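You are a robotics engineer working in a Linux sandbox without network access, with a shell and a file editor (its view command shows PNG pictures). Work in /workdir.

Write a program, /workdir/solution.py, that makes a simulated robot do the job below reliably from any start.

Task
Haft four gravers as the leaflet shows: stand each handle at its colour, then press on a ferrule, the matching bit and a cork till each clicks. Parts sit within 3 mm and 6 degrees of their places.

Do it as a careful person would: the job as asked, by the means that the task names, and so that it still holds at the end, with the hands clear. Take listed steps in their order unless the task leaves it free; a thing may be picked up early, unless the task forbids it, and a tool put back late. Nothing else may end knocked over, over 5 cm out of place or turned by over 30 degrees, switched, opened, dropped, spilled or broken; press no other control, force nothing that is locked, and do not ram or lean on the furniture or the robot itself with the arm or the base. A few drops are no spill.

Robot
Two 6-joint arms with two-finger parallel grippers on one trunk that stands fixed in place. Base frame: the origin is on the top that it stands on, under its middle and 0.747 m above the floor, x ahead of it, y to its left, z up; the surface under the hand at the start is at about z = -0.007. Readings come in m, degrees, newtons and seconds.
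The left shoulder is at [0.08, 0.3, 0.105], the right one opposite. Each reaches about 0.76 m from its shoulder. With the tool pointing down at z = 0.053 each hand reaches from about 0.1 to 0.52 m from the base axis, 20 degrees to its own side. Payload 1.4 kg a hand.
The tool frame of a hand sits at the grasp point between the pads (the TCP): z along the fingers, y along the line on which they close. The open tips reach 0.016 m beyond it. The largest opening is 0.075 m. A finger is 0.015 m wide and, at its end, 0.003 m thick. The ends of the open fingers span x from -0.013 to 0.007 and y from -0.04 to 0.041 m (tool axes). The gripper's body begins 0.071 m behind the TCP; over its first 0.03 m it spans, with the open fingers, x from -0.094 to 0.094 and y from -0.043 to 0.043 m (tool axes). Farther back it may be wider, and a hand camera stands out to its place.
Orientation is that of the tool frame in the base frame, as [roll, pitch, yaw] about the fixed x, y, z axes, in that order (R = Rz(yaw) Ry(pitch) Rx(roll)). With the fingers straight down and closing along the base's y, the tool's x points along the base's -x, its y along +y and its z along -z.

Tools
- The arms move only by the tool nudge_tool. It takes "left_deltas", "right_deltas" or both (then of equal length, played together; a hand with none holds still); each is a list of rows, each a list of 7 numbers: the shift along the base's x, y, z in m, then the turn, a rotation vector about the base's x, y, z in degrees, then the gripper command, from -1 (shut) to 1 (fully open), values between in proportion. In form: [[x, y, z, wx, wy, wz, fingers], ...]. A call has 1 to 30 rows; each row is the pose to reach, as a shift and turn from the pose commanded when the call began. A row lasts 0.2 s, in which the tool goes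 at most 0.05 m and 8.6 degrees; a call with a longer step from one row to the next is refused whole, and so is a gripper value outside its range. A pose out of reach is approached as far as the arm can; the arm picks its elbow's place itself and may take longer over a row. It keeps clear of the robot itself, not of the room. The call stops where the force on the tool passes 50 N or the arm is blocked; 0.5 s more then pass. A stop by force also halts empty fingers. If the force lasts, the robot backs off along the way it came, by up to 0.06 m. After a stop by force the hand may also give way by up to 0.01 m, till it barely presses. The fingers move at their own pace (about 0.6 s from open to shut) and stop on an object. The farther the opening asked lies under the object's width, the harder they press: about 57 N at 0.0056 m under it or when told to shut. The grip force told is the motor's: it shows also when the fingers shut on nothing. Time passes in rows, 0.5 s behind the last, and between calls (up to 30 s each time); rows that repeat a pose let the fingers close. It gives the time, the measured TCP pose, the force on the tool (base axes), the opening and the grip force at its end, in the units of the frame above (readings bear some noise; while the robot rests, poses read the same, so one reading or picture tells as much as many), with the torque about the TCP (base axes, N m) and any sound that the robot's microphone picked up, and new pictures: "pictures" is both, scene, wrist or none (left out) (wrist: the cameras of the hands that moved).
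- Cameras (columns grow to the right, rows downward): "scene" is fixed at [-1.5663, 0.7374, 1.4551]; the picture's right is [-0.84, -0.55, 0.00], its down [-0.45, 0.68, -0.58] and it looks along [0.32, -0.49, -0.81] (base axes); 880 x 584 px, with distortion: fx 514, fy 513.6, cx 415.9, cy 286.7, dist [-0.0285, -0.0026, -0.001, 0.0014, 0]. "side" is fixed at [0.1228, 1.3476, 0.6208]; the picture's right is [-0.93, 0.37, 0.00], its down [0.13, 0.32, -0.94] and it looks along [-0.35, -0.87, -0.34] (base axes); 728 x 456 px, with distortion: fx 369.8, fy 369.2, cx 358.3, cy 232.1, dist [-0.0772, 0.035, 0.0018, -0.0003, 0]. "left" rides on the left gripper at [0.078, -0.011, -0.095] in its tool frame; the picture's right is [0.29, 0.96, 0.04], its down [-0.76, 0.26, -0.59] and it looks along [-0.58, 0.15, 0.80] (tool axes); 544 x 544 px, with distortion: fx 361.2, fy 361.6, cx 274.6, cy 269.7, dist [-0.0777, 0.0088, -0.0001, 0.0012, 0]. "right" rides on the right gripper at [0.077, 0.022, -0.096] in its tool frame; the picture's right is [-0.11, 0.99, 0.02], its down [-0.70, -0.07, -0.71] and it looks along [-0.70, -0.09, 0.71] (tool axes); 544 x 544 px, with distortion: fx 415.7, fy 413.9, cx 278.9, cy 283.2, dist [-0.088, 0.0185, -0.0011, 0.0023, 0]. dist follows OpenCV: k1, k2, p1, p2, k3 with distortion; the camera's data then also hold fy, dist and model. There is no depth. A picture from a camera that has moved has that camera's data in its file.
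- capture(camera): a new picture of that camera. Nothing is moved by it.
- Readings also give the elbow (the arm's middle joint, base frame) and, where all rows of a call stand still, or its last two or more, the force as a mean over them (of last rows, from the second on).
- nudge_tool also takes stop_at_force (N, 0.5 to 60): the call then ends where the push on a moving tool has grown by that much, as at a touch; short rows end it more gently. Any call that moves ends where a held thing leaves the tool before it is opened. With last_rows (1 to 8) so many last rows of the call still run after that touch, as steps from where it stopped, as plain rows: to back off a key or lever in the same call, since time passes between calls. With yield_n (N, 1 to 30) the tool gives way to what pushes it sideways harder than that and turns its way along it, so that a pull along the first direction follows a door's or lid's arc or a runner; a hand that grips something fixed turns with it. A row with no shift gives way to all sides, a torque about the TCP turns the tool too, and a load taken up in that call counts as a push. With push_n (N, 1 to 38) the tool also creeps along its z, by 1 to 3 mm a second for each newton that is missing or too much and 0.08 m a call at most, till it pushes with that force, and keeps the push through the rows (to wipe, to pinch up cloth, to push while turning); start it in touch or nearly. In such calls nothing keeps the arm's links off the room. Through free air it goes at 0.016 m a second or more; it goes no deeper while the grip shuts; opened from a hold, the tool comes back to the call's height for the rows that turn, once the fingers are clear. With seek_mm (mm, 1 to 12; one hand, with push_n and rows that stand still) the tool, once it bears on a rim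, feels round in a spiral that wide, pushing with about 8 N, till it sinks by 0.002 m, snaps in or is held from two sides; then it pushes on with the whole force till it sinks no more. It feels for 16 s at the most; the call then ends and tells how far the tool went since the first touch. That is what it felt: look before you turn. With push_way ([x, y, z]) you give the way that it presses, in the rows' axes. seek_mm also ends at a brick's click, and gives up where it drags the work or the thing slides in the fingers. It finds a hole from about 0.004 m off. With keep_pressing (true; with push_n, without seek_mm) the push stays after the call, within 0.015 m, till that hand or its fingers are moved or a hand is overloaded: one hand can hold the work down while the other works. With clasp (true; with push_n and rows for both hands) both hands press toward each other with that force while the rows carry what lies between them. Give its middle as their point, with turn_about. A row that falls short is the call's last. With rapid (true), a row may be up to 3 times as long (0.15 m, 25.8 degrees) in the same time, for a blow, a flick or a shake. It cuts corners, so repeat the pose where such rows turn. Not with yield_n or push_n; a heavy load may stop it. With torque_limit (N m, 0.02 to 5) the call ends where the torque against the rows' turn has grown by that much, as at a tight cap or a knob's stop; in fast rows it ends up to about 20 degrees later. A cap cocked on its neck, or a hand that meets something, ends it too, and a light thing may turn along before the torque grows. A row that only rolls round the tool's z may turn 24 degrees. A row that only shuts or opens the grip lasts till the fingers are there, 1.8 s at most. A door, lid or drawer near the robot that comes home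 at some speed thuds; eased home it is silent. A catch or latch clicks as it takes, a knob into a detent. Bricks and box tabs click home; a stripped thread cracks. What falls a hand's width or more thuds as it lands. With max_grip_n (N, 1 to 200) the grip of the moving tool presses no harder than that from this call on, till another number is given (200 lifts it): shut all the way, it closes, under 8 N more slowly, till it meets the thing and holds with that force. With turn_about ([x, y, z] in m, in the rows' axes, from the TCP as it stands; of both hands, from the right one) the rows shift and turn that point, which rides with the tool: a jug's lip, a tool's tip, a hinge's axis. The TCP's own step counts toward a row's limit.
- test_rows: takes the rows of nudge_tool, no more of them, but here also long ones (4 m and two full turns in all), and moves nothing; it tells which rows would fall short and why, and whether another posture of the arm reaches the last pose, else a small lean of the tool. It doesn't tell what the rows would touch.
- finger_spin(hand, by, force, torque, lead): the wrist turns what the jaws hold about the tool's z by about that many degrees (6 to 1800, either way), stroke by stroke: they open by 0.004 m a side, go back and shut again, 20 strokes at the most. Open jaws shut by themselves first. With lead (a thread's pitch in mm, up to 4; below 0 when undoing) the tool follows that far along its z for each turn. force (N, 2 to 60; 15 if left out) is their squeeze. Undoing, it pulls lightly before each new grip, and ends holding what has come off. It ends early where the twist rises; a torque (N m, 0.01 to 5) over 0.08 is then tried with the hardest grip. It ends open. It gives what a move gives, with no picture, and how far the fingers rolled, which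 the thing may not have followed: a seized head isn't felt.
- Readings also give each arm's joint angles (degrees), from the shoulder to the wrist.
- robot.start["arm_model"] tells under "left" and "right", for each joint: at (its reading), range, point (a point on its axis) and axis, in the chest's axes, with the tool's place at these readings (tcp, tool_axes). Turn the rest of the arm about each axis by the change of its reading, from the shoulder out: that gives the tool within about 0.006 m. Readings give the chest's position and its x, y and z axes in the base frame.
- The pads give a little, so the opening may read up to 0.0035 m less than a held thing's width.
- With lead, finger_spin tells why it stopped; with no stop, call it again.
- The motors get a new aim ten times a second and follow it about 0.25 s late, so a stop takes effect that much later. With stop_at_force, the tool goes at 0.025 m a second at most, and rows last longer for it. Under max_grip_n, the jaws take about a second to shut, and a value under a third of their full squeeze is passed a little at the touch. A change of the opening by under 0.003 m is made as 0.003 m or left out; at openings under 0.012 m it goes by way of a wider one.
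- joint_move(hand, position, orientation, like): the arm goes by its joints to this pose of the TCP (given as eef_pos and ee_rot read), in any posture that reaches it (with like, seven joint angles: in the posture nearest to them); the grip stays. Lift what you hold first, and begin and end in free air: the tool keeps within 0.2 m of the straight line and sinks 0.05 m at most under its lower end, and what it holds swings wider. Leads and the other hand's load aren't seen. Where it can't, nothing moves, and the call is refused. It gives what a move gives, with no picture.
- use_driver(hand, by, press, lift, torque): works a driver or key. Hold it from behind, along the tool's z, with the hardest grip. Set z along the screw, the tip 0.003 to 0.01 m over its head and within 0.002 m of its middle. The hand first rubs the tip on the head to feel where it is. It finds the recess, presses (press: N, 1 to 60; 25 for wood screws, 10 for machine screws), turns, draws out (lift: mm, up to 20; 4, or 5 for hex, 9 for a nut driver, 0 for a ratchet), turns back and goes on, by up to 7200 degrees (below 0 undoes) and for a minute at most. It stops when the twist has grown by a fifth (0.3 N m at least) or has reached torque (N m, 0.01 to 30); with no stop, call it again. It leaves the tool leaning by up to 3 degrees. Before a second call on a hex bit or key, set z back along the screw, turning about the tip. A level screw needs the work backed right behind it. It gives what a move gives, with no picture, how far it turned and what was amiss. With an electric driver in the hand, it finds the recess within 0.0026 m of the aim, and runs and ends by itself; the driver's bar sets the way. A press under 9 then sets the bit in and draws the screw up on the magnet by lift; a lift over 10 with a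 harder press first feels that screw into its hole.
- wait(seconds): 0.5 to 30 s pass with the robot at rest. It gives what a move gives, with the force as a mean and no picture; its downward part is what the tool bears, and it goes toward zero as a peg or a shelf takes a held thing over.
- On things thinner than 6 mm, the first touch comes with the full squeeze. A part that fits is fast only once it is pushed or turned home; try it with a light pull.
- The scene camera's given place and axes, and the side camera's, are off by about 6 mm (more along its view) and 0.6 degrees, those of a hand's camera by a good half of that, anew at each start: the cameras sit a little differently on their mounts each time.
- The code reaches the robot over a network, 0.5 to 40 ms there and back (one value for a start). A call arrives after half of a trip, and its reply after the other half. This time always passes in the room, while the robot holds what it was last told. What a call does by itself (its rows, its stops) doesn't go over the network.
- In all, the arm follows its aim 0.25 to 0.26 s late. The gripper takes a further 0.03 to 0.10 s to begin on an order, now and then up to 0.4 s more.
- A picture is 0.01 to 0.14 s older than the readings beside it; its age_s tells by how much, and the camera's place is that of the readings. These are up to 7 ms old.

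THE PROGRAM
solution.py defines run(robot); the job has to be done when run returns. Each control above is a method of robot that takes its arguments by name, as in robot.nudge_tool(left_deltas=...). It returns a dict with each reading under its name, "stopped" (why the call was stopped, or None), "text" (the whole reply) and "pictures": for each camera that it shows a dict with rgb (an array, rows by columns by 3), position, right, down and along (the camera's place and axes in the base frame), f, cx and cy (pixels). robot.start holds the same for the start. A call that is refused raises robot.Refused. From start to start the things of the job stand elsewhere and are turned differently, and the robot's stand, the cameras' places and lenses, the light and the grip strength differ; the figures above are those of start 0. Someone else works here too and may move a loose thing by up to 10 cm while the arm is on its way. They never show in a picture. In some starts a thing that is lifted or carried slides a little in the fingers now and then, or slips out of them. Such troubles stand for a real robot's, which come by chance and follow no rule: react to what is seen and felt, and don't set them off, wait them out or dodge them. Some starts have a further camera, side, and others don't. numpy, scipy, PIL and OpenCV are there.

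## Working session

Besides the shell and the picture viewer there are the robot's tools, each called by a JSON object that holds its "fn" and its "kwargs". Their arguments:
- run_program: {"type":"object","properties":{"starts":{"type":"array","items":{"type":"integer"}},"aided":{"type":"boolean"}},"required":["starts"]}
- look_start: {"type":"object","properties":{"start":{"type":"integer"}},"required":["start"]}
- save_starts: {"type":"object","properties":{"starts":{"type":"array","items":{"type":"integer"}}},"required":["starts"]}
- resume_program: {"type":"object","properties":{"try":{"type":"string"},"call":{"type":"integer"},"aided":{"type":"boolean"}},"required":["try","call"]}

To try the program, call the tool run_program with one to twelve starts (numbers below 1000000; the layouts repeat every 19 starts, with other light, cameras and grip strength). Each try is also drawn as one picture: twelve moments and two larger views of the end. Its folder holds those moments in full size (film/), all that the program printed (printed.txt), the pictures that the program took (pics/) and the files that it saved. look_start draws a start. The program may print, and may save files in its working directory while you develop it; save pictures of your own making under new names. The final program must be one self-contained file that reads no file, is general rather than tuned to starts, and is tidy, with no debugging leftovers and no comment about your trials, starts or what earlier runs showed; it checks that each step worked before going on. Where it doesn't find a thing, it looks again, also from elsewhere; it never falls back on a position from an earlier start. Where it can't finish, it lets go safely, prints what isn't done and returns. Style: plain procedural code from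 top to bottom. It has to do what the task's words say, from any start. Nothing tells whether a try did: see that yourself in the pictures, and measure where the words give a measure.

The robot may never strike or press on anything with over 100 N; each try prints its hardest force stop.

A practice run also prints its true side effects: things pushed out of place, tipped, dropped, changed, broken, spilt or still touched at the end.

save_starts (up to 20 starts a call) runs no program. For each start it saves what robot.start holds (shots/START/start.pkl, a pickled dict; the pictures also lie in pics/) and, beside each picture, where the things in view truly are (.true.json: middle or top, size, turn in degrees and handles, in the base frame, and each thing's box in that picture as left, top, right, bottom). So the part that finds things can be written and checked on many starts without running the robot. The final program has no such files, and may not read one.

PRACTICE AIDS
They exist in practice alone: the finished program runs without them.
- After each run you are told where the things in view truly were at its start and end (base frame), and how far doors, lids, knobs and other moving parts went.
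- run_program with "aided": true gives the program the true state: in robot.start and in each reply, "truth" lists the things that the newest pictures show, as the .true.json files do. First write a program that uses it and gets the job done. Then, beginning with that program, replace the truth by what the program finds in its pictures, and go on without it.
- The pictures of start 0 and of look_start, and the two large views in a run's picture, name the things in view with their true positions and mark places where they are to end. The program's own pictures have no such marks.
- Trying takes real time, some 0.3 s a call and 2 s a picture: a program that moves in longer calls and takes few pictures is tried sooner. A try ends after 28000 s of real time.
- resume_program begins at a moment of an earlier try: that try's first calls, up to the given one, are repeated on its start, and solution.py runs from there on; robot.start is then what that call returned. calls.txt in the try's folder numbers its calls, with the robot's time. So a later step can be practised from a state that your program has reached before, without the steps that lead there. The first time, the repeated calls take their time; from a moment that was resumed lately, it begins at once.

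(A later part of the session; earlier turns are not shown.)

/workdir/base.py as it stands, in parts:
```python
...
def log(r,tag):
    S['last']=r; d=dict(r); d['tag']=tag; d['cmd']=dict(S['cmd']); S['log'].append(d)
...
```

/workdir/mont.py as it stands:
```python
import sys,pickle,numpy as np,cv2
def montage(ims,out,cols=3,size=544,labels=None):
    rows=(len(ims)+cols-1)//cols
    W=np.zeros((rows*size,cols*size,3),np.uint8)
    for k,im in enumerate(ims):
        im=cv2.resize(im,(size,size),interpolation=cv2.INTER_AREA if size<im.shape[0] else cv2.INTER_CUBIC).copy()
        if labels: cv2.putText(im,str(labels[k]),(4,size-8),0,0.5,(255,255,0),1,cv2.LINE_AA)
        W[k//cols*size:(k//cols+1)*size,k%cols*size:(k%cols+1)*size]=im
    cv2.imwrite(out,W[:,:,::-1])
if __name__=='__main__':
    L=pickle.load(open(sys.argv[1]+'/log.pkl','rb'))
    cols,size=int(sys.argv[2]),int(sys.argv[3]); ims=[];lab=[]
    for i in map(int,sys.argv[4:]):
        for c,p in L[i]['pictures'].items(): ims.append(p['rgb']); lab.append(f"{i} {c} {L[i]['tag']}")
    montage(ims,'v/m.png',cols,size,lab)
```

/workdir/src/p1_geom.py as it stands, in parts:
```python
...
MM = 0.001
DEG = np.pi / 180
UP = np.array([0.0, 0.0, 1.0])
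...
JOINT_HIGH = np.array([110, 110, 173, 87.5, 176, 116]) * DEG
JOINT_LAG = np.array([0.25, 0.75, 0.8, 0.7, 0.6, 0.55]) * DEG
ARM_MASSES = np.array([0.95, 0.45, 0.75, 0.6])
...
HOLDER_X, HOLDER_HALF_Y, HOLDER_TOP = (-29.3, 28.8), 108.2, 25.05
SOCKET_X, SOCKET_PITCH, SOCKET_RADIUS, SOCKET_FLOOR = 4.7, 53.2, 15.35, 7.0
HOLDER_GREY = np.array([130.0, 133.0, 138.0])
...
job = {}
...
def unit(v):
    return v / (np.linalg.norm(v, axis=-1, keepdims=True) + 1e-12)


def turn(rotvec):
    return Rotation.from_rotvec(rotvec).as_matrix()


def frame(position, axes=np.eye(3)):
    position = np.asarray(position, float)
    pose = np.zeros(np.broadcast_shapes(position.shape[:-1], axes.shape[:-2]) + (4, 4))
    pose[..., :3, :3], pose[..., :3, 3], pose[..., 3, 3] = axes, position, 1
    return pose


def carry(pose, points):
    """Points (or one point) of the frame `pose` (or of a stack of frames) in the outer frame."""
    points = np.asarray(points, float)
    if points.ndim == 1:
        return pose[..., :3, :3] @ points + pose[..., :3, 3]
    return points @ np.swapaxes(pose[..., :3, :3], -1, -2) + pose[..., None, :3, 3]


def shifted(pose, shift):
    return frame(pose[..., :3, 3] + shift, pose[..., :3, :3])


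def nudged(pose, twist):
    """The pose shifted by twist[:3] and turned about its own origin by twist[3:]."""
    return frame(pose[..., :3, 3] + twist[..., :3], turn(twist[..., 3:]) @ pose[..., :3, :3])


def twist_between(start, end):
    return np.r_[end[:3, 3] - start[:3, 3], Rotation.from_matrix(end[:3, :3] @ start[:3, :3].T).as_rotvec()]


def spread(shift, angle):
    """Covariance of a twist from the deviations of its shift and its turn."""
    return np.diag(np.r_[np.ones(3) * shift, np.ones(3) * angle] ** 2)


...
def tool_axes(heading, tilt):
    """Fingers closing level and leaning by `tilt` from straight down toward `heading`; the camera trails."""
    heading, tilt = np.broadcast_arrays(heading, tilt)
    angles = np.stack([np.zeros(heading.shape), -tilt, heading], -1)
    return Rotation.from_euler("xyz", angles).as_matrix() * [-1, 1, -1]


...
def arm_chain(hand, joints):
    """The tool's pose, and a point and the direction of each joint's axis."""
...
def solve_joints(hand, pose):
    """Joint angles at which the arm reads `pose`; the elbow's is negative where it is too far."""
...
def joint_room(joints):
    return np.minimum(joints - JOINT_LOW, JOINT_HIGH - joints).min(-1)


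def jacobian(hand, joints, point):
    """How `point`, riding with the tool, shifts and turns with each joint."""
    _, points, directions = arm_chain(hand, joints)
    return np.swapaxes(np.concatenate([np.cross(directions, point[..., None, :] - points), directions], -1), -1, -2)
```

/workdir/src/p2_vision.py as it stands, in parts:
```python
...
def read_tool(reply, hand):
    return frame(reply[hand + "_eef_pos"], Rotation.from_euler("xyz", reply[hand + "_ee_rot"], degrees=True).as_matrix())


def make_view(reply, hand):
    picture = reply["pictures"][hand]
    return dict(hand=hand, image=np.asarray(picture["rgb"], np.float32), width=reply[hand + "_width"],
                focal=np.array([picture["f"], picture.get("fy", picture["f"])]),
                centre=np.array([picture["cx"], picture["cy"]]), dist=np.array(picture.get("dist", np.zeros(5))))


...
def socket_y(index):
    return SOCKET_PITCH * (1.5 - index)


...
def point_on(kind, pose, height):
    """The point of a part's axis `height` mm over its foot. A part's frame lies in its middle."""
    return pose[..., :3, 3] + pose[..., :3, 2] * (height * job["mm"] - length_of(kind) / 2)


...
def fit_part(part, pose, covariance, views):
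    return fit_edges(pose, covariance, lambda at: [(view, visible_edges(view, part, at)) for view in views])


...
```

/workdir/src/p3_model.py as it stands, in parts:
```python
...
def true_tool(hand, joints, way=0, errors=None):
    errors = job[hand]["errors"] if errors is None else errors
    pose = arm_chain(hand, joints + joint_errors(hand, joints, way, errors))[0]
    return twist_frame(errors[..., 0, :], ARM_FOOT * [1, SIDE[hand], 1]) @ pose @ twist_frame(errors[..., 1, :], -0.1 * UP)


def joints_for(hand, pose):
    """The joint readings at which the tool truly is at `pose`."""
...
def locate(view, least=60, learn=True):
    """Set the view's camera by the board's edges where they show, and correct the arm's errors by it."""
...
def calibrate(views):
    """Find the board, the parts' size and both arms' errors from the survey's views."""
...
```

View /workdir/v/m.png

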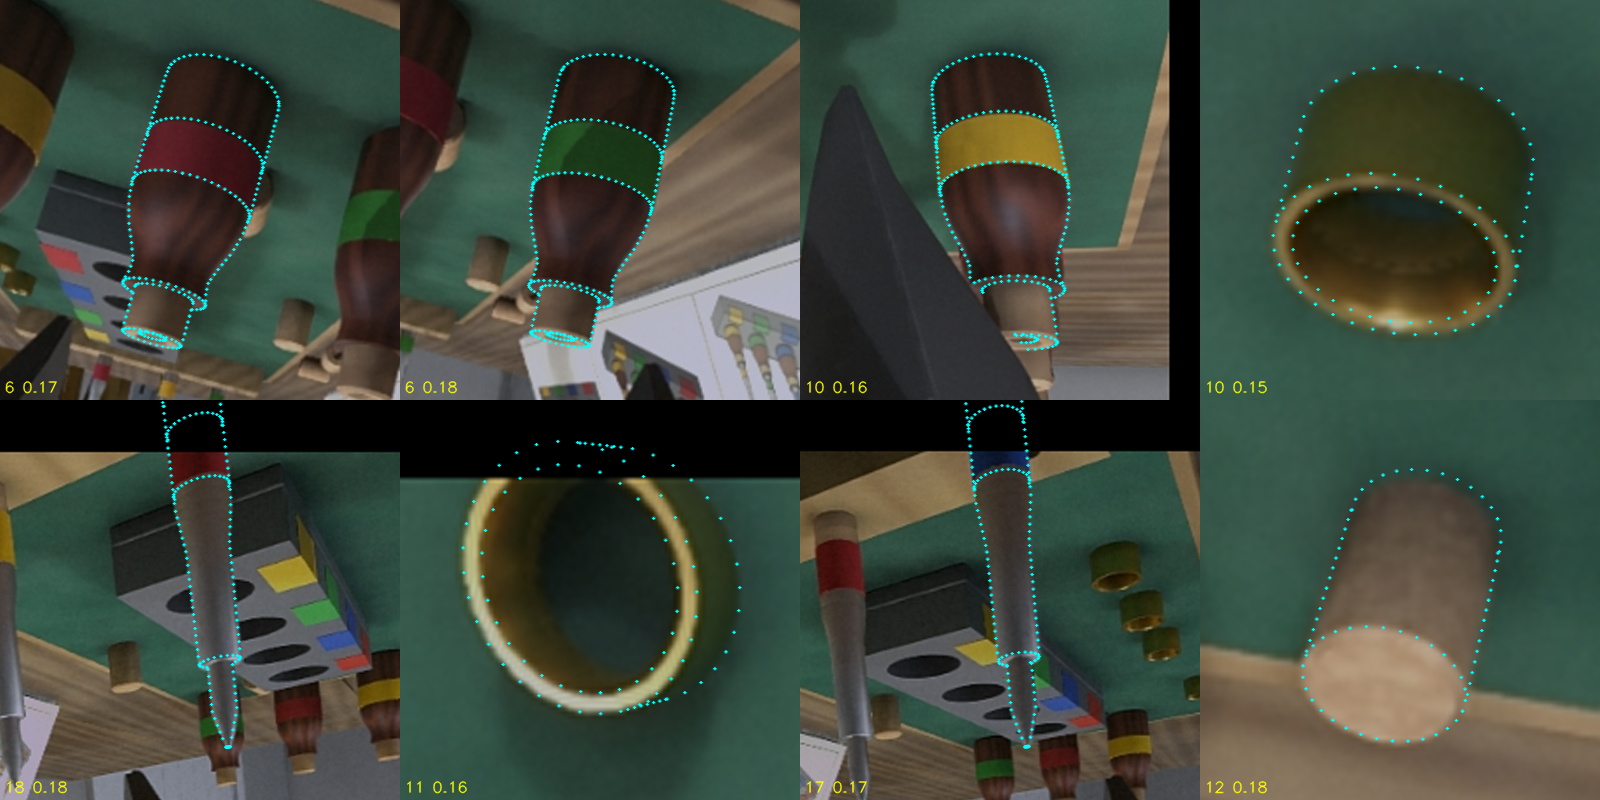

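```bash
cd /workdir && cat > src/p4_motion.py <<'E'


# ---------------------------------------------------------------- moving
# Friction holds each joint back from its aim by bias + lag * (direction of its last motion).

def begin(robot):
    job.clear()
    job.update(robot=robot, mm=MM, sockets=list(COLOURS), stacks=[[], [], [], []], parts=[])
    for hand in SIDE:
        tool, picture = read_tool(robot.start, hand), robot.start["pictures"][hand]
        axes = Rotation.from_matrix(np.c_[picture["right"], picture["down"], picture["along"]]).as_matrix()
        joints = solve_joints(hand, tool)
        job[hand] = dict(joints=joints, aim=joints, way=np.zeros(6), bias=np.zeros(6), lag=JOINT_LAG.copy(),
                         opening=FULL_OPENING, width=robot.start[hand + "_width"], held=None, gain=np.ones(3),
                         errors=np.zeros((6, 6)), mount=np.linalg.inv(tool) @ frame(picture["position"], axes))


def send(hand, aims, **options):
    """Play a row for each joint aim. Tells whether all of them were played."""
    arm = job[hand]
    grip = float(np.clip(2 * arm["opening"] / FULL_OPENING - 1, -1, 1))
    for first in range(0, len(aims), 30):
        batch = np.array(aims[first:first + 30])
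        start = arm_chain(hand, arm["aim"])[0]
        rows = [(twist_between(start, pose) / np.repeat([1, DEG], 3)).tolist() + [grip] for pose in arm_chain(hand, batch)[0]]
        reply = job["reply"] = job["robot"].nudge_tool(**{hand + "_deltas": rows}, **options)
        joints = solve_joints(hand, read_tool(reply, hand))
        arm.update(joints=joints, aim=batch[-1], width=reply[hand + "_width"], force=np.array(reply[hand + "_ft_force"]),
                   way=np.clip(arm["way"] + (joints - arm["joints"]) / (0.15 * DEG), -1, 1))
        if reply["stopped"] or "out of reach" in reply["text"]:
            arm["aim"] = joints + arm["bias"]
            return False
    return True


def lead_along(hand, path):
    """Aims that make the joints follow `path` in spite of their friction."""
    arm = job[hand]
    lead, last, aims = arm["aim"] - arm["joints"], arm["joints"], []
    lead = np.clip(lead, arm["bias"] - 1.3 * arm["lag"], arm["bias"] + 1.3 * arm["lag"])
    for joints in path:
        moving = np.abs(joints - last) > 0.04 * DEG
        lead = np.where(moving, arm["bias"] + arm["lag"] * np.sign(joints - last), lead)
        last = np.where(moving, joints, last)
        aims.append(joints + lead)
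    return aims


def follow(hand, path, **options):
    """Go through free air along a path of joint readings, and learn the joints' friction from where it ends."""
    arm = job[hand]
    before, way_before = arm["joints"], arm["way"]
    aims = lead_along(hand, path)
    if not send(hand, aims + aims[-1:], **options):
        return False
    way = np.sign(aims[-1] - path[-1] - arm["bias"])
    short = (arm["aim"] - arm["joints"] - arm["bias"]) * way - arm["lag"]
    told = (np.abs(arm["joints"] - before) > 0.1 * DEG) | (short > 0)
    arm["lag"] = np.clip(arm["lag"] + 0.15 * short * (told & (way * way_before < 0)), 0.3 * JOINT_LAG, 3 * JOINT_LAG)
    arm["bias"] = np.where(told, arm["aim"] - arm["joints"] - arm["lag"] * way, arm["bias"])
    return True


def tool_pose(hand):
    return true_tool(hand, job[hand]["joints"], job[hand]["way"])


def paced(hand, corners, step):
    """Rows along the straight joint paths between `corners`, at most `step` long, with a soft start and end."""
    fine = np.vstack([np.linspace(a, b, 40) for a, b in zip(corners, corners[1:])])
    poses = arm_chain(hand, fine)[0]
    angles = Rotation.from_matrix(poses[1:, :3, :3] @ np.swapaxes(poses[:-1, :3, :3], 1, 2)).magnitude()
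    way = np.r_[0, np.cumsum(np.maximum(np.linalg.norm(np.diff(poses[:, :3, 3], axis=0), axis=1), 0.3 * angles) + 1e-9)]
    speeds = np.ones(1)
    while speeds.sum() * step / 3 < way[-1]:
        count = np.arange(1, len(speeds) + 2)
        speeds = np.minimum(3, np.minimum(count, count[::-1]))
    marks = np.cumsum(speeds) / speeds.sum() * way[-1]
    return np.stack([np.interp(marks, way, column) for column in fine.T], 1)


def straight_path(hand, pose):
    """Joint readings that take the tool along a straight line to `pose`."""
    arm = job[hand]
    start = tool_pose(hand)
    path = joints_for(hand, nudged(start, np.linspace(0, 1, 7)[1:, None] * twist_between(start, pose)))
    play = arm["errors"][5]
    ahead = path - arm["joints"] - play * arm["way"]
    return [arm["joints"], *(path - play * np.clip(arm["way"] + ahead / (0.05 * DEG), -1, 1))]


def reach(hand, pose, step=20 * MM, within=None):
    """Go straight to `pose`, and correct till the tool is `within` that distance of it."""
    for _ in range(1 if within is None else 5):
        path = straight_path(hand, pose)
        if joint_room(np.array(path[1:])).min() < 0 or not follow(hand, paced(hand, path, step)):
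            return False
        miss = twist_between(tool_pose(hand), pose)
        if within is None or max(np.linalg.norm(miss[:3]), 0.03 * np.linalg.norm(miss[3:])) < within:
            break
    return True


def set_fingers(hand, opening, **options):
    job[hand]["opening"] = opening
    send(hand, [job[hand]["aim"]] * 4, **options)


def photograph(hand):
    arm = job[hand]
    send(hand, [arm["aim"]], pictures="wrist")
    view = make_view(job["reply"], hand)
    view["image"] *= arm["gain"]
    return dict(view, joints=arm["joints"], way=arm["way"])


def look(hand):
    view = photograph(hand)
    locate(view)
    return view
E
cat > dev.py <<'E'


# ---- dev only
import pickle,time
np.set_printoptions(precision=2,suppress=True,linewidth=220)
LOG=[]
def say(*a): print(len(LOG)-1,*a,file=open('say.txt','a'))
class Spy:
    def __init__(s,r): s.r=r; s.start=r.start; s.Refused=r.Refused; LOG.append(dict(r.start))
    def nudge_tool(s,**k):
        r=s.r.nudge_tool(**k); d=dict(r); d['args']=k; d['before']={h:{n:np.copy(job[h][n]) for n in('aim','joints','bias','lag','way')} for h in SIDE}; LOG.append(d)
        x=[l for l in r['text'].split('\n') if not l.startswith(('left_','right_','chest','time_s','left joints','right joints'))]
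        if x or r['stopped']: say('   !!',r['stopped'],x)
        return r
def dump(): pickle.dump((LOG,{k:v for k,v in job.items() if k!='robot'}),open('log.pkl','wb'))
def truth_parts(T):
    P=[]
    for t in T:
        kind={'handle':'handle','ferrule':'ferrule','bit':'bit','guard':'cork'}.get(t['name'].split()[-1])
        if kind: P.append(dict(kind=kind,colour=t['name'].split()[0] if kind in('handle','bit') else None,pose=frame(t['centre']),tilt=t['tilt'],yaw=t['yaw']))
    return P
E
cat > e5.py <<'E'
def jgo(h,q): return follow(h,paced(h,[job[h]['joints'],np.array(q)],.04))
def go(h,T):
    q=joints_for(h,T)
    if joint_room(q)<0: say('UNREACH',q/DEG); raise SystemExit
    return jgo(h,q)
def st(h,tag):
    r=job['reply']; a=job[h]; say(tag,h,'t',r['time_s'],'tcp',tool_pose(h)[:3,3]*1000,'F',r[h+'_ft_force'],r[h+'_moment'],'w',r[h+'_width'],r[h+'_grasp_force'],'lead',(a['aim']-a['joints'])/DEG)
def pick(h,p,tipz,R,op):
    def G(): return frame(point_on(p['kind'],p['pose'],tipz)-R@[.001,0,.016],R)
    job[h]['opening']=op
    go(h,frame([*G()[:2,3],.13],R)); reach(h,shifted(G(),.03*UP)); v=look(h)
    f=fit_part(p,p['pose'],spread([2*MM,2*MM,.5*MM],.5*DEG),[v]); p['pose']=f['pose']; say('pre',v['located'],f['found'],f['sought'])
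    reach(h,shifted(G(),.01*UP),within=1*MM); reach(h,G(),step=.006,within=.6*MM); st(h,'at'); say('miss',twist_between(tool_pose(h),G())*1000)
    look(h); set_fingers(h,0); st(h,'shut'); v=look(h)
    f=fit_part(p,p['pose'],spread(2*MM,3*DEG),[v]); inc=np.linalg.inv(v['camera'])@f['pose']; say('held',f['found'],f['sought'],twist_between(p['pose'],f['pose'])*1000)
    reach(h,shifted(tool_pose(h),.03*UP),step=.01); reach(h,frame([*G()[:2,3],.135],R)); v=look(h)
    f=fit_part(p,v['camera']@inc,spread(1.5*MM,3*DEG),[v]); say('lifted',f['found'],f['sought'],twist_between(v['camera']@inc,f['pose'])*1000,np.sqrt(np.diag(f['covariance']))*1000)
    return job[h]['mount']@np.linalg.inv(v['camera'])@f['pose']
def over(h,p,hold,spot,R):
    def T(gap):
        a=(R@hold[:3,:3])[:,2]; R2=turn(np.cross(a,UP))@R
        return frame(spot+gap*UP-R2@point_on(p['kind'],hold,0),R2)
    t=T(.025); go(h,frame([*t[:2,3],max(.135,t[2,3])],t[:3,:3]))
    for gap in (.015,.004):
        reach(h,T(gap),within=1*MM); v=look(h); tp=v['camera']@np.linalg.inv(job[h]['mount'])
        f=fit_part(p,tp@hold,spread(1*MM,2*DEG),[v]); say('over',v['located'],f['found'],f['sought'],twist_between(tp@hold,f['pose'])*1000); hold=np.linalg.inv(tp)@f['pose']
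    reach(h,T(.002),step=.005,within=.4*MM); say('miss',twist_between(tool_pose(h),T(.002))*1000); st(h,'over')
    return T
def body(robot):
    begin(Spy(robot)); V=[]
    for h,s in SIDE.items():
        reach(h,frame([.37,s*.32,.16],tool_axes(0,5*DEG)),.04)
        for q in ([38,0,94,84,110,-55],[62,16,78,84,110,-35]): jgo(h,np.array(q)*DEG); V.append(photograph(h))
        for p,hd,tl in (([.22,s*.04,.165],-20,5),([.3,s*.2,.18],-70,35)): go(h,frame(p,tool_axes(s*hd*DEG,tl*DEG))); V.append(photograph(h))
        go(h,frame([.25,s*.36,.17],tool_axes(0,10*DEG)))
    say(calibrate(V),job['board'][:3,3],job['mm'])
    P=[p for p in truth_parts(robot.start['truth']) if not p['tilt']]
    for p in P: p['pose']=fit_part(p,p['pose'],spread(3*MM,.5*DEG),V)['pose']
    get=lambda k,c=None:[p for p in P if p['kind']==k and p['colour']==c][0]
    h='left'; R=tool_axes(-30*DEG,15*DEG); H=get('handle','red')
    hold=pick(h,H,22,R,.045); sock=carry(job['board'],np.array([SOCKET_X,socket_y(0),HOLDER_TOP])*job['mm'])
    T=over(h,H,hold,sock,R)
    for d in (-.004,-.010,-.015,-.019,-.023):
        send(h,lead_along(h,paced(h,straight_path(h,T(d)),.004))); st(h,'in%g'%d)
    a0=job[h]['aim'].copy()
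    for dq in ([0,1,0,0,0,0],[0,1,1.5,0,0,0],[0,2,2,0,0,0],[0,2,2,2,0,0],[0,2,2,2,2,0],[1,2,2,2,2,3],[0,0,0,0,0,0]):
        send(h,[a0+np.array(dq)*DEG]*4); st(h,'K%s'%dq)
        if dq[3]==2 and dq[4]==0: photograph(h)
    set_fingers(h,.045); reach(h,shifted(tool_pose(h),.07*UP),.01); v=look(h)
    f=fit_part(H,frame(sock+(SOCKET_FLOOR-HOLDER_TOP+33.75)*job['mm']*UP),spread([.5*MM,.5*MM,4*MM],1*DEG),[v]); H['pose']=f['pose']
    say('seated',f['found'],f['sought'],carry(np.linalg.inv(job['board']),point_on('handle',f['pose'],0))/job['mm'],f['pose'][:2,2]/DEG)
    reach(h,frame([*tool_pose(h)[:2,3],.135],R))
    F=get('ferrule'); hold=pick(h,F,2.5,R,.034); T=over(h,F,hold,point_on('handle',H['pose'],67.5),R)
    for d in (-.002,-.005,-.008,-.011,-.014,-.017,-.02,-.024):
        send(h,lead_along(h,paced(h,straight_path(h,T(d)),.004))); st(h,'in%g'%d)
        if d in(-.008,-.024): photograph(h)
    send(h,[job[h]['joints']+job[h]['bias']]*2); st(h,'relax')
    set_fingers(h,.034); reach(h,shifted(tool_pose(h),.04*UP),.01); look(h); go(h,frame([.25,.36,.17],tool_axes(0,10*DEG)))
    h='right'; R=tool_axes(30*DEG,15*DEG); Bt=get('bit','red'); hold=pick(h,Bt,52,R,.03)
    go(h,frame([.3,-.15,.18],R)); T=over(h,Bt,hold,point_on('handle',H['pose'],67.5),R)
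    for d in (-.003,-.008):
        send(h,lead_along(h,paced(h,straight_path(h,T(d)),.004))); st(h,'in%g'%d)
    photograph(h)
    for n in (8,18,28):
        send(h,[job[h]['aim']]*10,push_n=n,push_way=[0,0,-1]); st(h,'push%d'%n)
    photograph(h); st(h,'after'); set_fingers(h,.03); st(h,'open'); job[h]['aim']=job[h]['joints']+job[h]['bias']; reach(h,shifted(tool_pose(h),.05*UP),.01); st(h,'up'); look(h)
def run(robot):
    try: body(robot)
    finally: dump()
E
cat src/p*.py dev.py e5.py > solution.py
```

```text
(no output)
```

{"fn": "run_program", "kwargs": {"starts": [0], "aided": true}}

```text
start 0: the program ran to its end; ended at 183 s after 137 calls; force stops 0; side effects: hg steel red is still touched; picture: runs/006_start0/film.png
truly, at the start (base frame, m): red banded handle middle [0.342, 0.188, 0.038], turned -81.0 degrees; blue banded handle middle [0.159, 0.216, 0.027], turned 36.0 degrees; green banded handle middle [0.394, 0.196, 0.038], turned -81.0 degrees; yellow banded handle middle [0.289, 0.18, 0.038], turned -81.0 degrees; brass ferrule middle [0.241, 0.111, 0.01], turned -129.0 degrees; red banded bit middle [0.347, -0.202, 0.054], turned -81.0 degrees; cork guard middle [0.362, 0.144, 0.012], turned -168.0 degrees; brass ferrule middle [0.264, 0.008, 0.01], turned -81.0 degrees; blue banded bit middle [0.297, -0.231, 0.051], turned 72.0 degrees; cork guard middle [0.422, 0.032, 0.016], turned -81.0 degrees; brass ferrule middle [0.272, -0.045, 0.01], turned -81.0 degrees; green banded bit middle [0.442, -0.207, 0.051], turned 108.0 degrees; cork guard middle [0.485, -0.072, 0.001], turned -76.0 degrees; yellow banded bit middle [0.399, -0.194, 0.054], turned -81.0 degrees; cork guard middle [0.492, -0.125, 0.001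], turned -166.0 degrees; graver parts board middle [0.344, -0.007, 0.009], turned -81.0 degrees
truly, at the end (base frame, m): red banded handle middle [0.338, 0.072, 0.046], turned -80.0 degrees; blue banded handle middle [0.159, 0.216, 0.027], turned 36.0 degrees; green banded handle middle [0.395, 0.196, 0.038], turned -81.0 degrees; yellow banded handle middle [0.29, 0.18, 0.038], turned -81.0 degrees; brass ferrule middle [0.337, 0.072, 0.075], turned -130.0 degrees; red banded bit middle [0.305, -0.151, 0.148], turned -72.0 degrees; cork guard middle [0.362, 0.144, 0.012], turned -168.0 degrees; brass ferrule middle [0.264, 0.008, 0.01], turned -81.0 degrees; blue banded bit middle [0.297, -0.231, 0.051], turned 72.0 degrees; cork guard middle [0.422, 0.031, 0.016], turned -81.0 degrees; brass ferrule middle [0.272, -0.045, 0.01], turned -81.0 degrees; green banded bit middle [0.442, -0.207, 0.051], turned 108.0 degrees; cork guard middle [0.485, -0.072, 0.001], turned -76.0 degrees; brass ferrule middle [0.28, -0.097, 0.01], turned -81.0 degrees; yellow banded bit middle [0.399, -0.194, 0.054], turned -81.0 degrees; cork guard middle [0.492, -0.125, 0.001], turned -166.0 degrees
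```

```bash
cd /workdir && cat runs/006_start0/say.txt | cut -c1-250
```

```text
20 True [ 0.34 -0.01  0.01] 0.0010015066663399716
23 pre True 185 259
31 at left t 54.3 tcp [338.74 191.69  44.62] F [-1.0, -0.4, 0.2] [-0.01, -0.05, 0.02] w 0.045 0.0 lead [-0.1  -0.75 -0.88  0.84 -0.47 -0.34]
31 miss [ 0.03  0.11  0.33  1.87 -0.16  1.23]
33 shut left t 56.6 tcp [339.7  191.46  46.7 ] F [0.1, 0.1, -0.6] [-0.03, -0.04, -0.01] w 0.0284 57.2 lead [-0.05 -0.65 -0.41  0.55 -0.24 -0.01]
34 held 179 224 [ 1.04  0.54  0.83 -5.51 -4.95 -0.03]
37 lifted 175 224 [ 0.04 -0.15 -0.04 -6.82  2.44 -0.1 ] [ 0.25  0.12  0.19  3.31  4.97 52.35]
44 over True 180 224 [-0.1   0.04  0.04  1.18  0.84  0.  ]
47 over True 183 224 [-0.    0.02 -0.01  0.29  1.03  0.  ]
52 miss [-0.49  0.32  0.04  2.    3.56 -0.29]
52 over left t 77.6 tcp [335.05  75.29  72.87] F [1.6, -2.2, -0.1] [-0.01, 0.05, 0.0] w 0.0284 57.3 lead [-0.12 -0.93  0.39 -0.64  0.11 -0.26]
53 in-0.004 left t 79.0 tcp [334.54  75.48  66.7 ] F [0.0, -0.2, 0.2] [0.02, 0.02, -0.01] w 0.0284 56.8 lead [-0.08  0.72  0.22 -0.43 -0.47 -0.26]
54 in-0.01 left t 80.3 tcp [334.8   75.61  61.78] F [0.8, 0.4, 0.3] [0.01, 0.06, 0.0] w 0.0284 57.0 lead [ 0.13  0.63  0.59 -0.84  0.27 -0.12]
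55 in-0.015 left t 81.6 tcp [334.78  75.58  55.97] F [0.8, 0.3, 0.2] [-0.01, 0.01, 0.0] w 0.0284 56.7 lead [ 0.19  0.51  0.58 -0.8   0.3   0.41]
56 in-0.019 left t 82.7 tcp [334.67  75.66  53.66] F [0.4, 0.3, 3.0] [-0.01, 0.02, 0.01] w 0.0284 57.3 lead [ 0.19  0.72  0.69 -1.03  0.29  0.41]
57 in-0.023 left t 84.0 tcp [334.73  75.61  53.46] F [0.5, 0.6, 6.5] [0.0, 0.01, 0.02] w 0.0284 56.7 lead [ 0.23  0.92  1.32 -1.86  0.29  0.42]
58 K[0, 1, 0, 0, 0, 0] left t 85.4 tcp [334.54  75.4   53.16] F [-0.3, 0.2, 9.2] [-0.03, 0.0, 0.0] w 0.0284 57.6 lead [ 0.17  1.89  1.29 -1.82  0.17  0.35]
59 K[0, 1, 1.5, 0, 0, 0] left t 86.7 tcp [333.84  75.59  52.46] F [-0.4, 0.2, 10.8] [-0.07, 0.0, -0.04] w 0.0284 57.2 lead [ 0.09  2.33  2.09 -1.17  0.06  0.21]
60 K[0, 2, 2, 0, 0, 0] left t 88.0 tcp [333.82  75.62  52.23] F [0.0, 1.1, 14.3] [-0.13, 0.02, -0.02] w 0.0284 57.4 lead [ 0.12  3.24  2.64 -1.23  0.11  0.32]
61 K[0, 2, 2, 2, 0, 0] left t 89.3 tcp [333.6   75.8   52.09] F [0.6, 0.4, 12.3] [-0.11, 0.01, -0.01] w 0.0284 56.9 lead [0.12 3.29 2.55 0.81 0.11 0.32]
63 K[0, 2, 2, 2, 2, 0] left t 91.4 tcp [334.15  76.34  52.04] F [-0.2, 0.5, 14.8] [-0.18, 0.13, -0.05] w 0.0284 57.3 lead [0.05 3.21 2.63 0.74 1.7  0.25]
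64 K[1, 2, 2, 2, 2, 3] left t 92.7 tcp [333.15  75.22  52.1 ] F [-0.2, 1.5, 15.7] [-0.16, 0.15, -0.05] w 0.0284 57.0 lead [0.52 3.21 2.65 0.61 0.43 0.79]
65 K[0, 0, 0, 0, 0, 0] left t 94.0 tcp [334.04  74.31  52.99] F [-2.1, 0.7, 3.8] [0.01, 0.09, -0.01] w 0.0284 56.8 lead [-0.11  1.29  0.75 -1.14 -0.69 -0.18]
68 seated 195 254 [ 5.1  79.26  8.25] [-0.7   0.29]
72 pre True 82 96
82 at left t 115.8 tcp [238.56 113.34  25.62] F [-1.0, -2.0, 5.9] [0.13, -0.04, -0.02] w 0.0335 0.1 lead [-0.29  0.86  0.88  0.49  0.56 -0.22]
82 miss [-0.71  1.12 -0.37  5.94  1.09  0.75]
84 shut left t 118.1 tcp [238.72 114.01  25.55] F [0.1, -0.2, 3.0] [-0.01, -0.01, 0.03] w 0.0176 56.8 lead [-0.27  0.81  0.95  0.26  0.21 -0.22]
85 held 46 65 [  0.39  -0.15  -0.15  -7.22 -11.44   0.04]
88 lifted 40 65 [ 0.17  0.09 -0.13 12.34 20.25  0.09] [ 0.81  0.37  0.69 24.25 19.66 52.36]
91 over True 37 65 [  0.05  -0.08  -0.18  -5.2  -10.83   0.01]
97 over True 44 65 [ 0.03 -0.   -0.01 -2.19 -2.69 -0.  ]
102 miss [-0.84  0.33 -0.94  2.13  2.76 -0.23]
102 over left t 138.2 tcp [335.08  75.32 104.69] F [-1.3, 1.7, -0.5] [0.03, -0.01, 0.01] w 0.0176 57.3 lead [-0.13  0.47 -0.57 -0.57 -0.43 -0.17]
103 in-0.002 left t 139.6 tcp [334.75  75.57 101.72] F [-0.3, 0.9, 1.0] [0.02, 0.02, 0.06] w 0.0176 56.5 lead [ 0.06  0.63  0.58 -0.76 -0.42  0.33]
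104 in-0.005 left t 140.7 tcp [334.56  75.93  97.46] F [1.2, 0.4, 0.7] [0.02, 0.04, -0.02] w 0.0176 57.2 lead [ 0.1   0.63  0.29 -0.54  0.14  0.22]
105 in-0.008 left t 141.8 tcp [334.99  75.18  95.44] F [0.9, 0.4, -0.2] [0.02, 0.02, 0.0] w 0.0176 57.1 lead [-0.13  0.61  0.5  -0.59 -0.56 -0.16]
107 in-0.011 left t 143.7 tcp [335.03  75.11  93.17] F [0.7, 0.7, 1.3] [0.0, -0.02, 0.04] w 0.0176 57.4 lead [-0.17  0.52  0.76 -0.86 -0.54 -0.12]
108 in-0.014 left t 145.0 tcp [335.31  74.89  90.66] F [0.1, -0.4, 3.4] [0.01, 0.04, 0.0] w 0.0176 57.3 lead [-0.23  0.46  0.95 -0.99 -0.54 -0.11]
109 in-0.017 left t 146.3 tcp [335.55  74.75  90.44] F [0.3, -0.5, 5.4] [0.03, 0.01, 0.05] w 0.0176 56.7 lead [-0.25  0.66  1.35 -1.39 -0.58 -0.1 ]
110 in-0.02 left t 147.8 tcp [335.74  74.37  90.02] F [0.6, 0.1, 8.9] [0.05, 0.05, -0.01] w 0.0176 56.8 lead [-0.15  0.76  1.8  -1.83 -0.48 -0.  ]
111 in-0.024 left t 149.6 tcp [335.77  74.44  89.74] F [0.5, -0.7, 11.1] [0.03, 0.04, -0.01] w 0.0176 56.9 lead [-0.19  1.24  2.05 -2.17 -0.6   0.17]
113 relax left t 151.2 tcp [334.82  75.25  90.54] F [0.2, -0.1, -0.2] [0.01, -0.03, -0.02] w 0.0176 56.7 lead [-0.12 -0.1  -0.08 -0.39 -0.05 -0.1 ]
120 pre True 146 196
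130 at right t 173.6 tcp [ 344.91 -201.65   77.28] F [0.8, 1.8, -0.2] [-0.03, 0.06, 0.01] w 0.0302 0.1 lead [-0.17 -0.82  0.66 -0.71  0.55  0.21]
130 miss [-0.87 -0.63  0.2  -2.09  0.73  3.87]
132 shut right t 175.9 tcp [ 344.75 -201.88   77.34] F [0.9, 0.6, -0.7] [0.0, 0.03, 0.02] w 0.0076 57.0 lead [-0.17 -0.82  0.68 -0.73  0.55  0.21]
133 held 79 136 [ -0.79  -0.22   0.42  -2.57 -23.86   0.14]
136 lifted 64 137 [ -0.3    0.95   0.61 -43.19  11.61  -0.95] [ 0.94  0.31  0.89  5.73 14.78 52.3 ]
137 UNREACH [ 52.33  53.5  -57.32 168.21  93.31  19.29]
```

```bash
cd /workdir && cat > t5.py <<'E'
from lib import *
L,J=pickle.load(open('runs/006_start0/log.pkl','rb'))
X=[];Y=[]
for i in range(1,len(L)-1):
    r=L[i]; h=[k for k in r['args'] if k.endswith('deltas')][0][:-7]
    b=r['before'][h]; a=L[i+1]['before'][h]
    tau=jacobian(h,a['joints'],np.array(r[h+'_eef_pos'])).T@np.r_[r[h+'_ft_force'],r[h+'_moment']]
    X.append(a['aim']-a['joints']); Y.append(tau)
    if 45<=i<=65 or 92<=i<=111 or 124<=i<=130: print(i,len(r['args'][h+'_deltas']),'lead0',(a['aim']-b['joints'])/DEG,'moved',(a['joints']-b['joints'])/DEG,'tau',tau)
X=np.array(X);Y=np.array(Y); print('K',-(X*Y).sum(0)/(X*X).sum(0),[np.corrcoef(X[:,j],Y[:,j])[0,1].round(2) for j in range(6)]); print(J['left']['lag']/DEG)
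E
python t5.py
```

```text
45 3 lead0 [ 0.18  0.95  1.8  -2.93 -0.49  0.8 ] moved [-0.03  0.11  1.48 -2.4  -0.01  0.52] tau [-0.06 -0.28 -0.24 -0.01  0.04 -0.02]
46 2 lead0 [ 0.26  1.24  0.5  -0.58  0.51 -0.57] moved [ 0.1   0.46  0.2  -0.11  0.26 -0.16] tau [-0.1   0.11  0.22  0.14 -0.    0.01]
47 1 lead0 [ 0.16  0.78  0.3  -0.47  0.26 -0.4 ] moved [0. 0. 0. 0. 0. 0.] tau [ 0.02  0.06  0.15  0.11 -0.06  0.05]
48 3 lead0 [-0.24  0.76  0.73 -0.92 -0.77 -0.65] moved [-0.18  0.09  0.14 -0.07 -0.2  -0.27] tau [ 0.15 -0.13 -0.01  0.07 -0.05  0.05]
49 3 lead0 [-0.21 -0.89  0.88 -1.23  0.4   0.16] moved [-0.14 -0.07  0.5  -0.51  0.06  0.15] tau [-0.03 -0.21 -0.54 -0.34  0.02 -0.02]
50 2 lead0 [-0.08 -0.88 -1.02  0.6   0.37 -0.58] moved [ 0.01 -0.02 -0.03  0.17  0.18 -0.37] tau [ 0.12  0.4   0.6   0.28 -0.03 -0.03]
51 3 lead0 [-0.11 -0.91 -1.19  0.39 -0.81  0.6 ] moved [-0.    0.08 -0.59  0.17 -0.24  0.37] tau [ 0.22  0.4   0.4   0.09 -0.1   0.04]
52 2 lead0 [-0.13 -1.14  0.93 -1.13  0.34 -0.28] moved [-0.01 -0.21  0.54 -0.49  0.23 -0.02] tau [ 0.25 -0.03 -0.7  -0.61 -0.15  0.06]
53 4 lead0 [-0.12  1.    1.33 -1.67 -0.81 -0.29] moved [-0.04  0.28  1.11 -1.24 -0.34 -0.03] tau [ 0.07 -0.04 -0.06 -0.01 -0.03 -0.  ]
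54 4 lead0 [ 0.3   1.    1.25 -1.74  0.42 -0.23] moved [ 0.18  0.36  0.66 -0.9   0.15 -0.11] tau [-0.29 -0.07 -0.13 -0.04  0.11 -0.03]
55 4 lead0 [ 0.33  0.88  1.43 -1.93  0.27  0.35] moved [ 0.14  0.38  0.86 -1.14 -0.03 -0.05] tau [-0.27 -0.09 -0.18 -0.1   0.11 -0.03]
56 3 lead0 [ 0.19  0.72  1.23 -1.67  0.3   0.41] moved [ 0.01  0.01  0.54 -0.64  0.02  0.  ] tau [-0.18 -1.01 -0.81 -0.07  0.07 -0.01]
57 4 lead0 [ 0.22  0.94  1.34 -1.9   0.29  0.41] moved [-0.01  0.03  0.01 -0.04 -0.   -0.01] tau [-0.3  -2.19 -1.69 -0.11  0.14 -0.02]
58 4 lead0 [ 0.23  1.92  1.32 -1.86  0.29  0.42] moved [ 0.07  0.03  0.03 -0.04  0.12  0.07] tau [ 0.01 -3.11 -2.32 -0.1  -0.01  0.  ]
59 4 lead0 [ 0.17  1.89  2.79 -1.82  0.17  0.35] moved [ 0.07 -0.44  0.7  -0.65  0.11  0.15] tau [ 0.08 -3.67 -2.75 -0.15 -0.05 -0.03]
60 4 lead0 [ 0.09  3.33  2.59 -1.17  0.06  0.21] moved [-0.02  0.09 -0.05  0.06 -0.05 -0.11] tau [-0.28 -4.86 -3.61 -0.17  0.06 -0.04]
61 4 lead0 [0.12 3.24 2.64 0.77 0.11 0.32] moved [-0.   -0.05  0.09 -0.04 -0.   -0.  ] tau [-0.24 -4.22 -3.36 -0.35  0.05 -0.02]
62 1 lead0 [0.12 3.29 2.55 0.81 0.11 0.32] moved [0. 0. 0. 0. 0. 0.] tau [-0.08 -4.22 -3.35 -0.34 -0.07  0.  ]
63 4 lead0 [0.12 3.29 2.55 0.81 2.11 0.32] moved [ 0.07  0.08 -0.08  0.08  0.41  0.07] tau [-0.04 -4.98 -3.76 -0.18 -0.13 -0.02]
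64 4 lead0 [1.05 3.21 2.63 0.74 1.7  3.25] moved [ 0.53 -0.   -0.02  0.13  1.27  2.46] tau [-0.32 -5.22 -3.76 -0.01  0.03 -0.07]
65 4 lead0 [-0.48  1.21  0.65 -1.39 -1.57 -2.21] moved [-0.38 -0.08 -0.1  -0.26 -0.88 -2.03] tau [ 0.3  -1.1  -0.3   0.5  -0.17  0.01]
92 3 lead0 [-0.15  1.35  1.96 -2.38 -0.51  0.63] moved [-0.1   0.63  1.39 -1.72 -0.04  0.4 ] tau [-0.01 -0.16 -0.13 -0.    0.03 -0.05]
93 2 lead0 [-0.31  0.8   0.84 -0.77 -0.48 -0.55] moved [-0.17  0.13  0.5  -0.12  0.02 -0.33] tau [ 0.15 -0.18 -0.4  -0.23 -0.07  0.03]
94 2 lead0 [-0.24 -0.72 -0.99 -0.61 -0.54  0.33] moved [-0.14 -0.05 -0.76 -0.23 -0.16  0.2 ] tau [-0.13  0.46  0.86  0.51  0.08 -0.05]
95 2 lead0 [ 0.39 -0.68  1.2   1.16  0.94 -0.45] moved [ 0.29 -0.09  0.87  0.43  0.52 -0.24] tau [ 0.08  0.01 -0.45 -0.45 -0.03  0.02]
96 2 lead0 [ 0.16  0.76 -0.84 -0.67 -0.94  0.37] moved [ 0.03  0.1  -0.02 -0.33 -0.3   0.21] tau [-0.09  0.12  0.57  0.46  0.05 -0.05]
97 1 lead0 [ 0.14  0.66 -0.82 -0.34 -0.63  0.16] moved [0. 0. 0. 0. 0. 0.] tau [ 0.02  0.36  0.64  0.34 -0.02  0.  ]
98 2 lead0 [ 0.17  0.88 -1.01 -0.37 -0.72 -0.33] moved [-0.04  0.41 -0.67  0.12 -0.21 -0.14] tau [-0.04  0.37  0.48  0.19  0.03  0.01]
99 3 lead0 [ 0.27 -1.09  0.92 -0.63  0.77  0.28] moved [ 0.01 -0.17  0.27 -0.06  0.2   0.01] tau [-0.28 -0.23 -0.54 -0.35  0.13 -0.02]
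100 2 lead0 [ 0.32 -0.98  0.89 -0.66  0.67  0.34] moved [-0.   -0.07  0.53 -0.16 -0.05  0.01] tau [-0.08 -0.24 -0.37 -0.18  0.01 -0.02]
101 3 lead0 [ 0.38 -0.87 -0.79  0.75  0.86  0.4 ] moved [ 0.28 -0.08 -0.03  0.18  0.34  0.18] tau [-0.01  0.34  0.21 -0.06 -0.03 -0.  ]
102 3 lead0 [-0.69  0.58 -1.04 -0.68 -0.8  -0.34] moved [-0.56  0.11 -0.47 -0.11 -0.36 -0.17] tau [-0.18  0.19  0.69  0.53  0.11 -0.04]
103 4 lead0 [ 0.32  0.56  1.35 -1.47 -0.43  0.29] moved [ 0.25 -0.07  0.77 -0.7  -0.01 -0.05] tau [-0.24 -0.31 -0.03  0.2   0.1   0.03]
104 3 lead0 [ 0.23  0.69  1.19 -1.43  0.56  0.35] moved [ 0.13  0.06  0.91 -0.89  0.43  0.13] tau [-0.36 -0.2  -0.32 -0.13  0.17 -0.06]
105 3 lead0 [-0.28  0.69  0.9  -1.21 -0.85 -0.21] moved [-0.15  0.08  0.39 -0.62 -0.29 -0.06] tau [-0.32  0.09 -0.03 -0.07  0.15 -0.04]
106 1 lead0 [-0.13  0.61  0.5  -0.59 -0.56 -0.16] moved [0. 0. 0. 0. 0. 0.] tau [-0.07 -0.06 -0.25 -0.15  0.04  0.01]
107 3 lead0 [-0.27  0.68  1.1  -1.26 -0.56 -0.12] moved [-0.1   0.16  0.34 -0.4  -0.02  0.01] tau [-0.39 -0.46 -0.39 -0.06  0.19 -0.01]
108 4 lead0 [-0.21  0.6   1.35 -1.52 -0.54 -0.09] moved [ 0.02  0.14  0.4  -0.53  0.    0.02] tau [ 0.09 -1.12 -0.97 -0.11 -0.05  0.01]
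109 4 lead0 [-0.23  0.54  1.54 -1.66 -0.54 -0.09] moved [ 0.02 -0.12  0.19 -0.27  0.04  0.01] tau [ 0.02 -1.82 -1.59 -0.22  0.01  0.05]
110 5 lead0 [-0.24  0.75  1.92 -2.05 -0.58 -0.09] moved [-0.09 -0.01  0.12 -0.23 -0.1  -0.09] tau [-0.16 -2.96 -2.46 -0.22  0.09 -0.03]
111 6 lead0 [-0.18  0.89  2.55 -2.71 -0.48  0.35] moved [ 0.01 -0.35  0.5  -0.53  0.13  0.19] tau [ 0.09 -3.74 -3.21 -0.41 -0.02  0.  ]
124 2 lead0 [ 0.49 -0.61  1.11  0.7   0.46 -0.72] moved [ 0.22 -0.4   0.92  0.25  0.17 -0.51] tau [-0.31 -0.01 -0.31 -0.31  0.15 -0.04]
125 2 lead0 [-0.4   1.06 -1.38 -0.75 -0.85  0.48] moved [-0.26  0.52 -0.85 -0.09 -0.35  0.26] tau [-0.1   0.2   0.5   0.31  0.05 -0.  ]
126 5 lead0 [-0.23  0.73  2.61 -2.99  0.55  0.28] moved [-0.03  0.27  2.06 -2.43  0.45  0.26] tau [ 0.09 -0.15 -0.15 -0.   -0.03 -0.02]
127 3 lead0 [-0.26 -0.54  0.71  0.64 -1.04 -0.7 ] moved [-0.19 -0.04  0.15  0.28 -0.78 -0.59] tau [-0.15 -0.16 -0.33 -0.22  0.09 -0.01]
128 3 lead0 [ 0.91 -0.56  0.56 -0.83  0.92  0.6 ] moved [ 0.55 -0.01  0.11 -0.21  0.45  0.25] tau [ 0.07 -0.1  -0.28 -0.14 -0.08  0.02]
129 3 lead0 [-0.53 -0.6  -0.64  0.45  0.56  0.48] moved [-0.36  0.03 -0.24  0.39  0.06  0.03] tau [-0.03  0.38  0.59  0.22  0.04 -0.01]
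130 2 lead0 [-0.23 -0.73  0.66 -1.2   0.54  0.56] moved [-0.07  0.09 -0.   -0.49 -0.01  0.35] tau [ 0.45  0.08 -0.28 -0.26 -0.24  0.04]
K [16.17 51.32 56.1  -1.65  0.58  1.85] [np.float64(-0.33), np.float64(-0.73), np.float64(-0.85), np.float64(0.05), np.float64(-0.05), np.float64(-0.27)]
[0.13 0.68 0.46 0.57 0.48 0.2 ]
```

```bash
cd /workdir && python - <<'E'
s=open('src/p1_geom.py').read()
s=s.replace('JOINT_LAG = np.array([0.25, 0.75, 0.8, 0.7, 0.6, 0.55]) * DEG','''JOINT_LAG = np.array([0.17, 0.68, 0.55, 0.62, 0.48, 0.3]) * DEG
JOINT_STEP = np.array([0.05, 0.1, 0.12, 0.1, 0.1, 0.15]) * DEG
JOINT_STIFFNESS = np.array([80, 80, 80, 10, 10, 10])''').replace('15.35, 7.0','15.35, 8.0')
open('src/p1_geom.py','w').write(s)
s=open('src/p4_motion.py').read()
s=s.replace('> 0.04 * DEG','> JOINT_STEP').replace('else 5)','else 4)')
s=s.replace('''def set_fingers''','''def pushing_aim(hand, pose, point, force):
    """The joint aims with which the tool, held at `pose`, pushes with `force` at `point`."""
    joints = joints_for(hand, pose)
    onward = joints_for(hand, shifted(pose, unit(force) * MM)) - joints
    torques = force @ jacobian(hand, joints, point + arm_chain(hand, joints)[0][:3, 3] - pose[:3, 3])[:3]
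    return joints + job[hand]["bias"] + job[hand]["lag"] * np.tanh(onward / (0.03 * DEG)) + torques / JOINT_STIFFNESS


def set_fingers''')
open('src/p4_motion.py','w').write(s)
s=open('e5.py').read()
a=s.index("    a0=job[h]['aim'].copy()"); b=s.index("    set_fingers(h,.045); reach")
s=s[:a]+s[b:]
a=s.index("    F=get('ferrule')"); b=s.index("def run")
s=s[:a]+'''    R=tool_axes(-30*DEG,30*DEG)
    F=get('ferrule'); hold=pick(h,F,4.5,R,.034); T=over(h,F,hold,point_on('handle',H['pose'],67.5),R)
    press(h,T,F,hold)
    set_fingers(h,.034); reach(h,shifted(tool_pose(h),.04*UP),.01); look(h); go(h,frame([.25,.36,.17],tool_axes(0,10*DEG)))
    h='right'; R=tool_axes(40*DEG,33*DEG); Bt=get('bit','red'); hold=pick(h,Bt,26,R,.03)
    go(h,frame([.3,-.15,.18],R)); T=over(h,Bt,hold,point_on('handle',H['pose'],67.5),R)
    press(h,T,Bt,hold)
    set_fingers(h,.03); reach(h,shifted(tool_pose(h),-.05*R[:,2]),.01); v=look(h)
    f=fit_part(Bt,frame(point_on('handle',H['pose'],67.5-18+46.4)),spread(2*MM,1*DEG),[v]); Bt['pose']=f['pose']; say('bit',f['found'],f['sought'],carry(np.linalg.inv(job['board']),point_on('bit',f['pose'],0))/job['mm'],f['pose'][:2,2]/DEG)
    reach(h,shifted(tool_pose(h),-.05*R[:,2])); go(h,frame([.25,-.36,.17],tool_axes(0,10*DEG)))
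    h='left'; R=tool_axes(-75*DEG,35*DEG); C=get('cork'); go(h,frame([.38,.2,.2],R)); go(h,frame([.42,.04,.2],R))
    hold=pick(h,C,8,R,.034); go(h,frame([.42,.04,.205],R)); T=over(h,C,hold,point_on('bit',Bt['pose'],92.8),R)
    press(h,T,C,hold)
    set_fingers(h,.034); reach(h,shifted(tool_pose(h),-.05*R[:,2]),.01); v=look(h)
def press(h,T,p,hold):
    send(h,lead_along(h,paced(h,straight_path(h,T(-.004)),.004))); st(h,'in')
    for n in (3,3,3,3,6,10,14,18,22,26,30,34):
        d=tool_pose(h)[2,3]-T(0)[2,3]
        aim=pushing_aim(h,T(d),point_on(p['kind'],T(d)@hold,0),-n*UP)
        send(h,np.linspace(job[h]['aim'],aim,4)[[1,2,3,3,3]]); r=job['reply']; say('push',n,-twist_between(tool_pose(h),T(0))*1000,r[h+'_ft_force'],r[h+'_moment'],(job[h]['aim']-job[h]['joints'])/DEG,[(k,v) for k,v in r.items() if 'sound' in k])
    photograph(h)
    send(h,np.linspace(job[h]['aim'],joints_for(h,T(d+.002))+job[h]['bias'],5)[1:]); st(h,'relax'); say(-twist_between(tool_pose(h),T(0))*1000); photograph(h)
'''+s[b:]
s=s.replace('within=.6*MM','within=1*MM').replace('within=.4*MM','within=.8*MM').replace('reach(h,T(gap),within=1*MM)','reach(h,T(gap),within=2*MM)').replace('.01*UP),within=1*MM','.01*UP),within=2*MM')
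open('e5.py','w').write(s)
E
cat src/p*.py dev.py e5.py > solution.py
```

```text
(no output)
```

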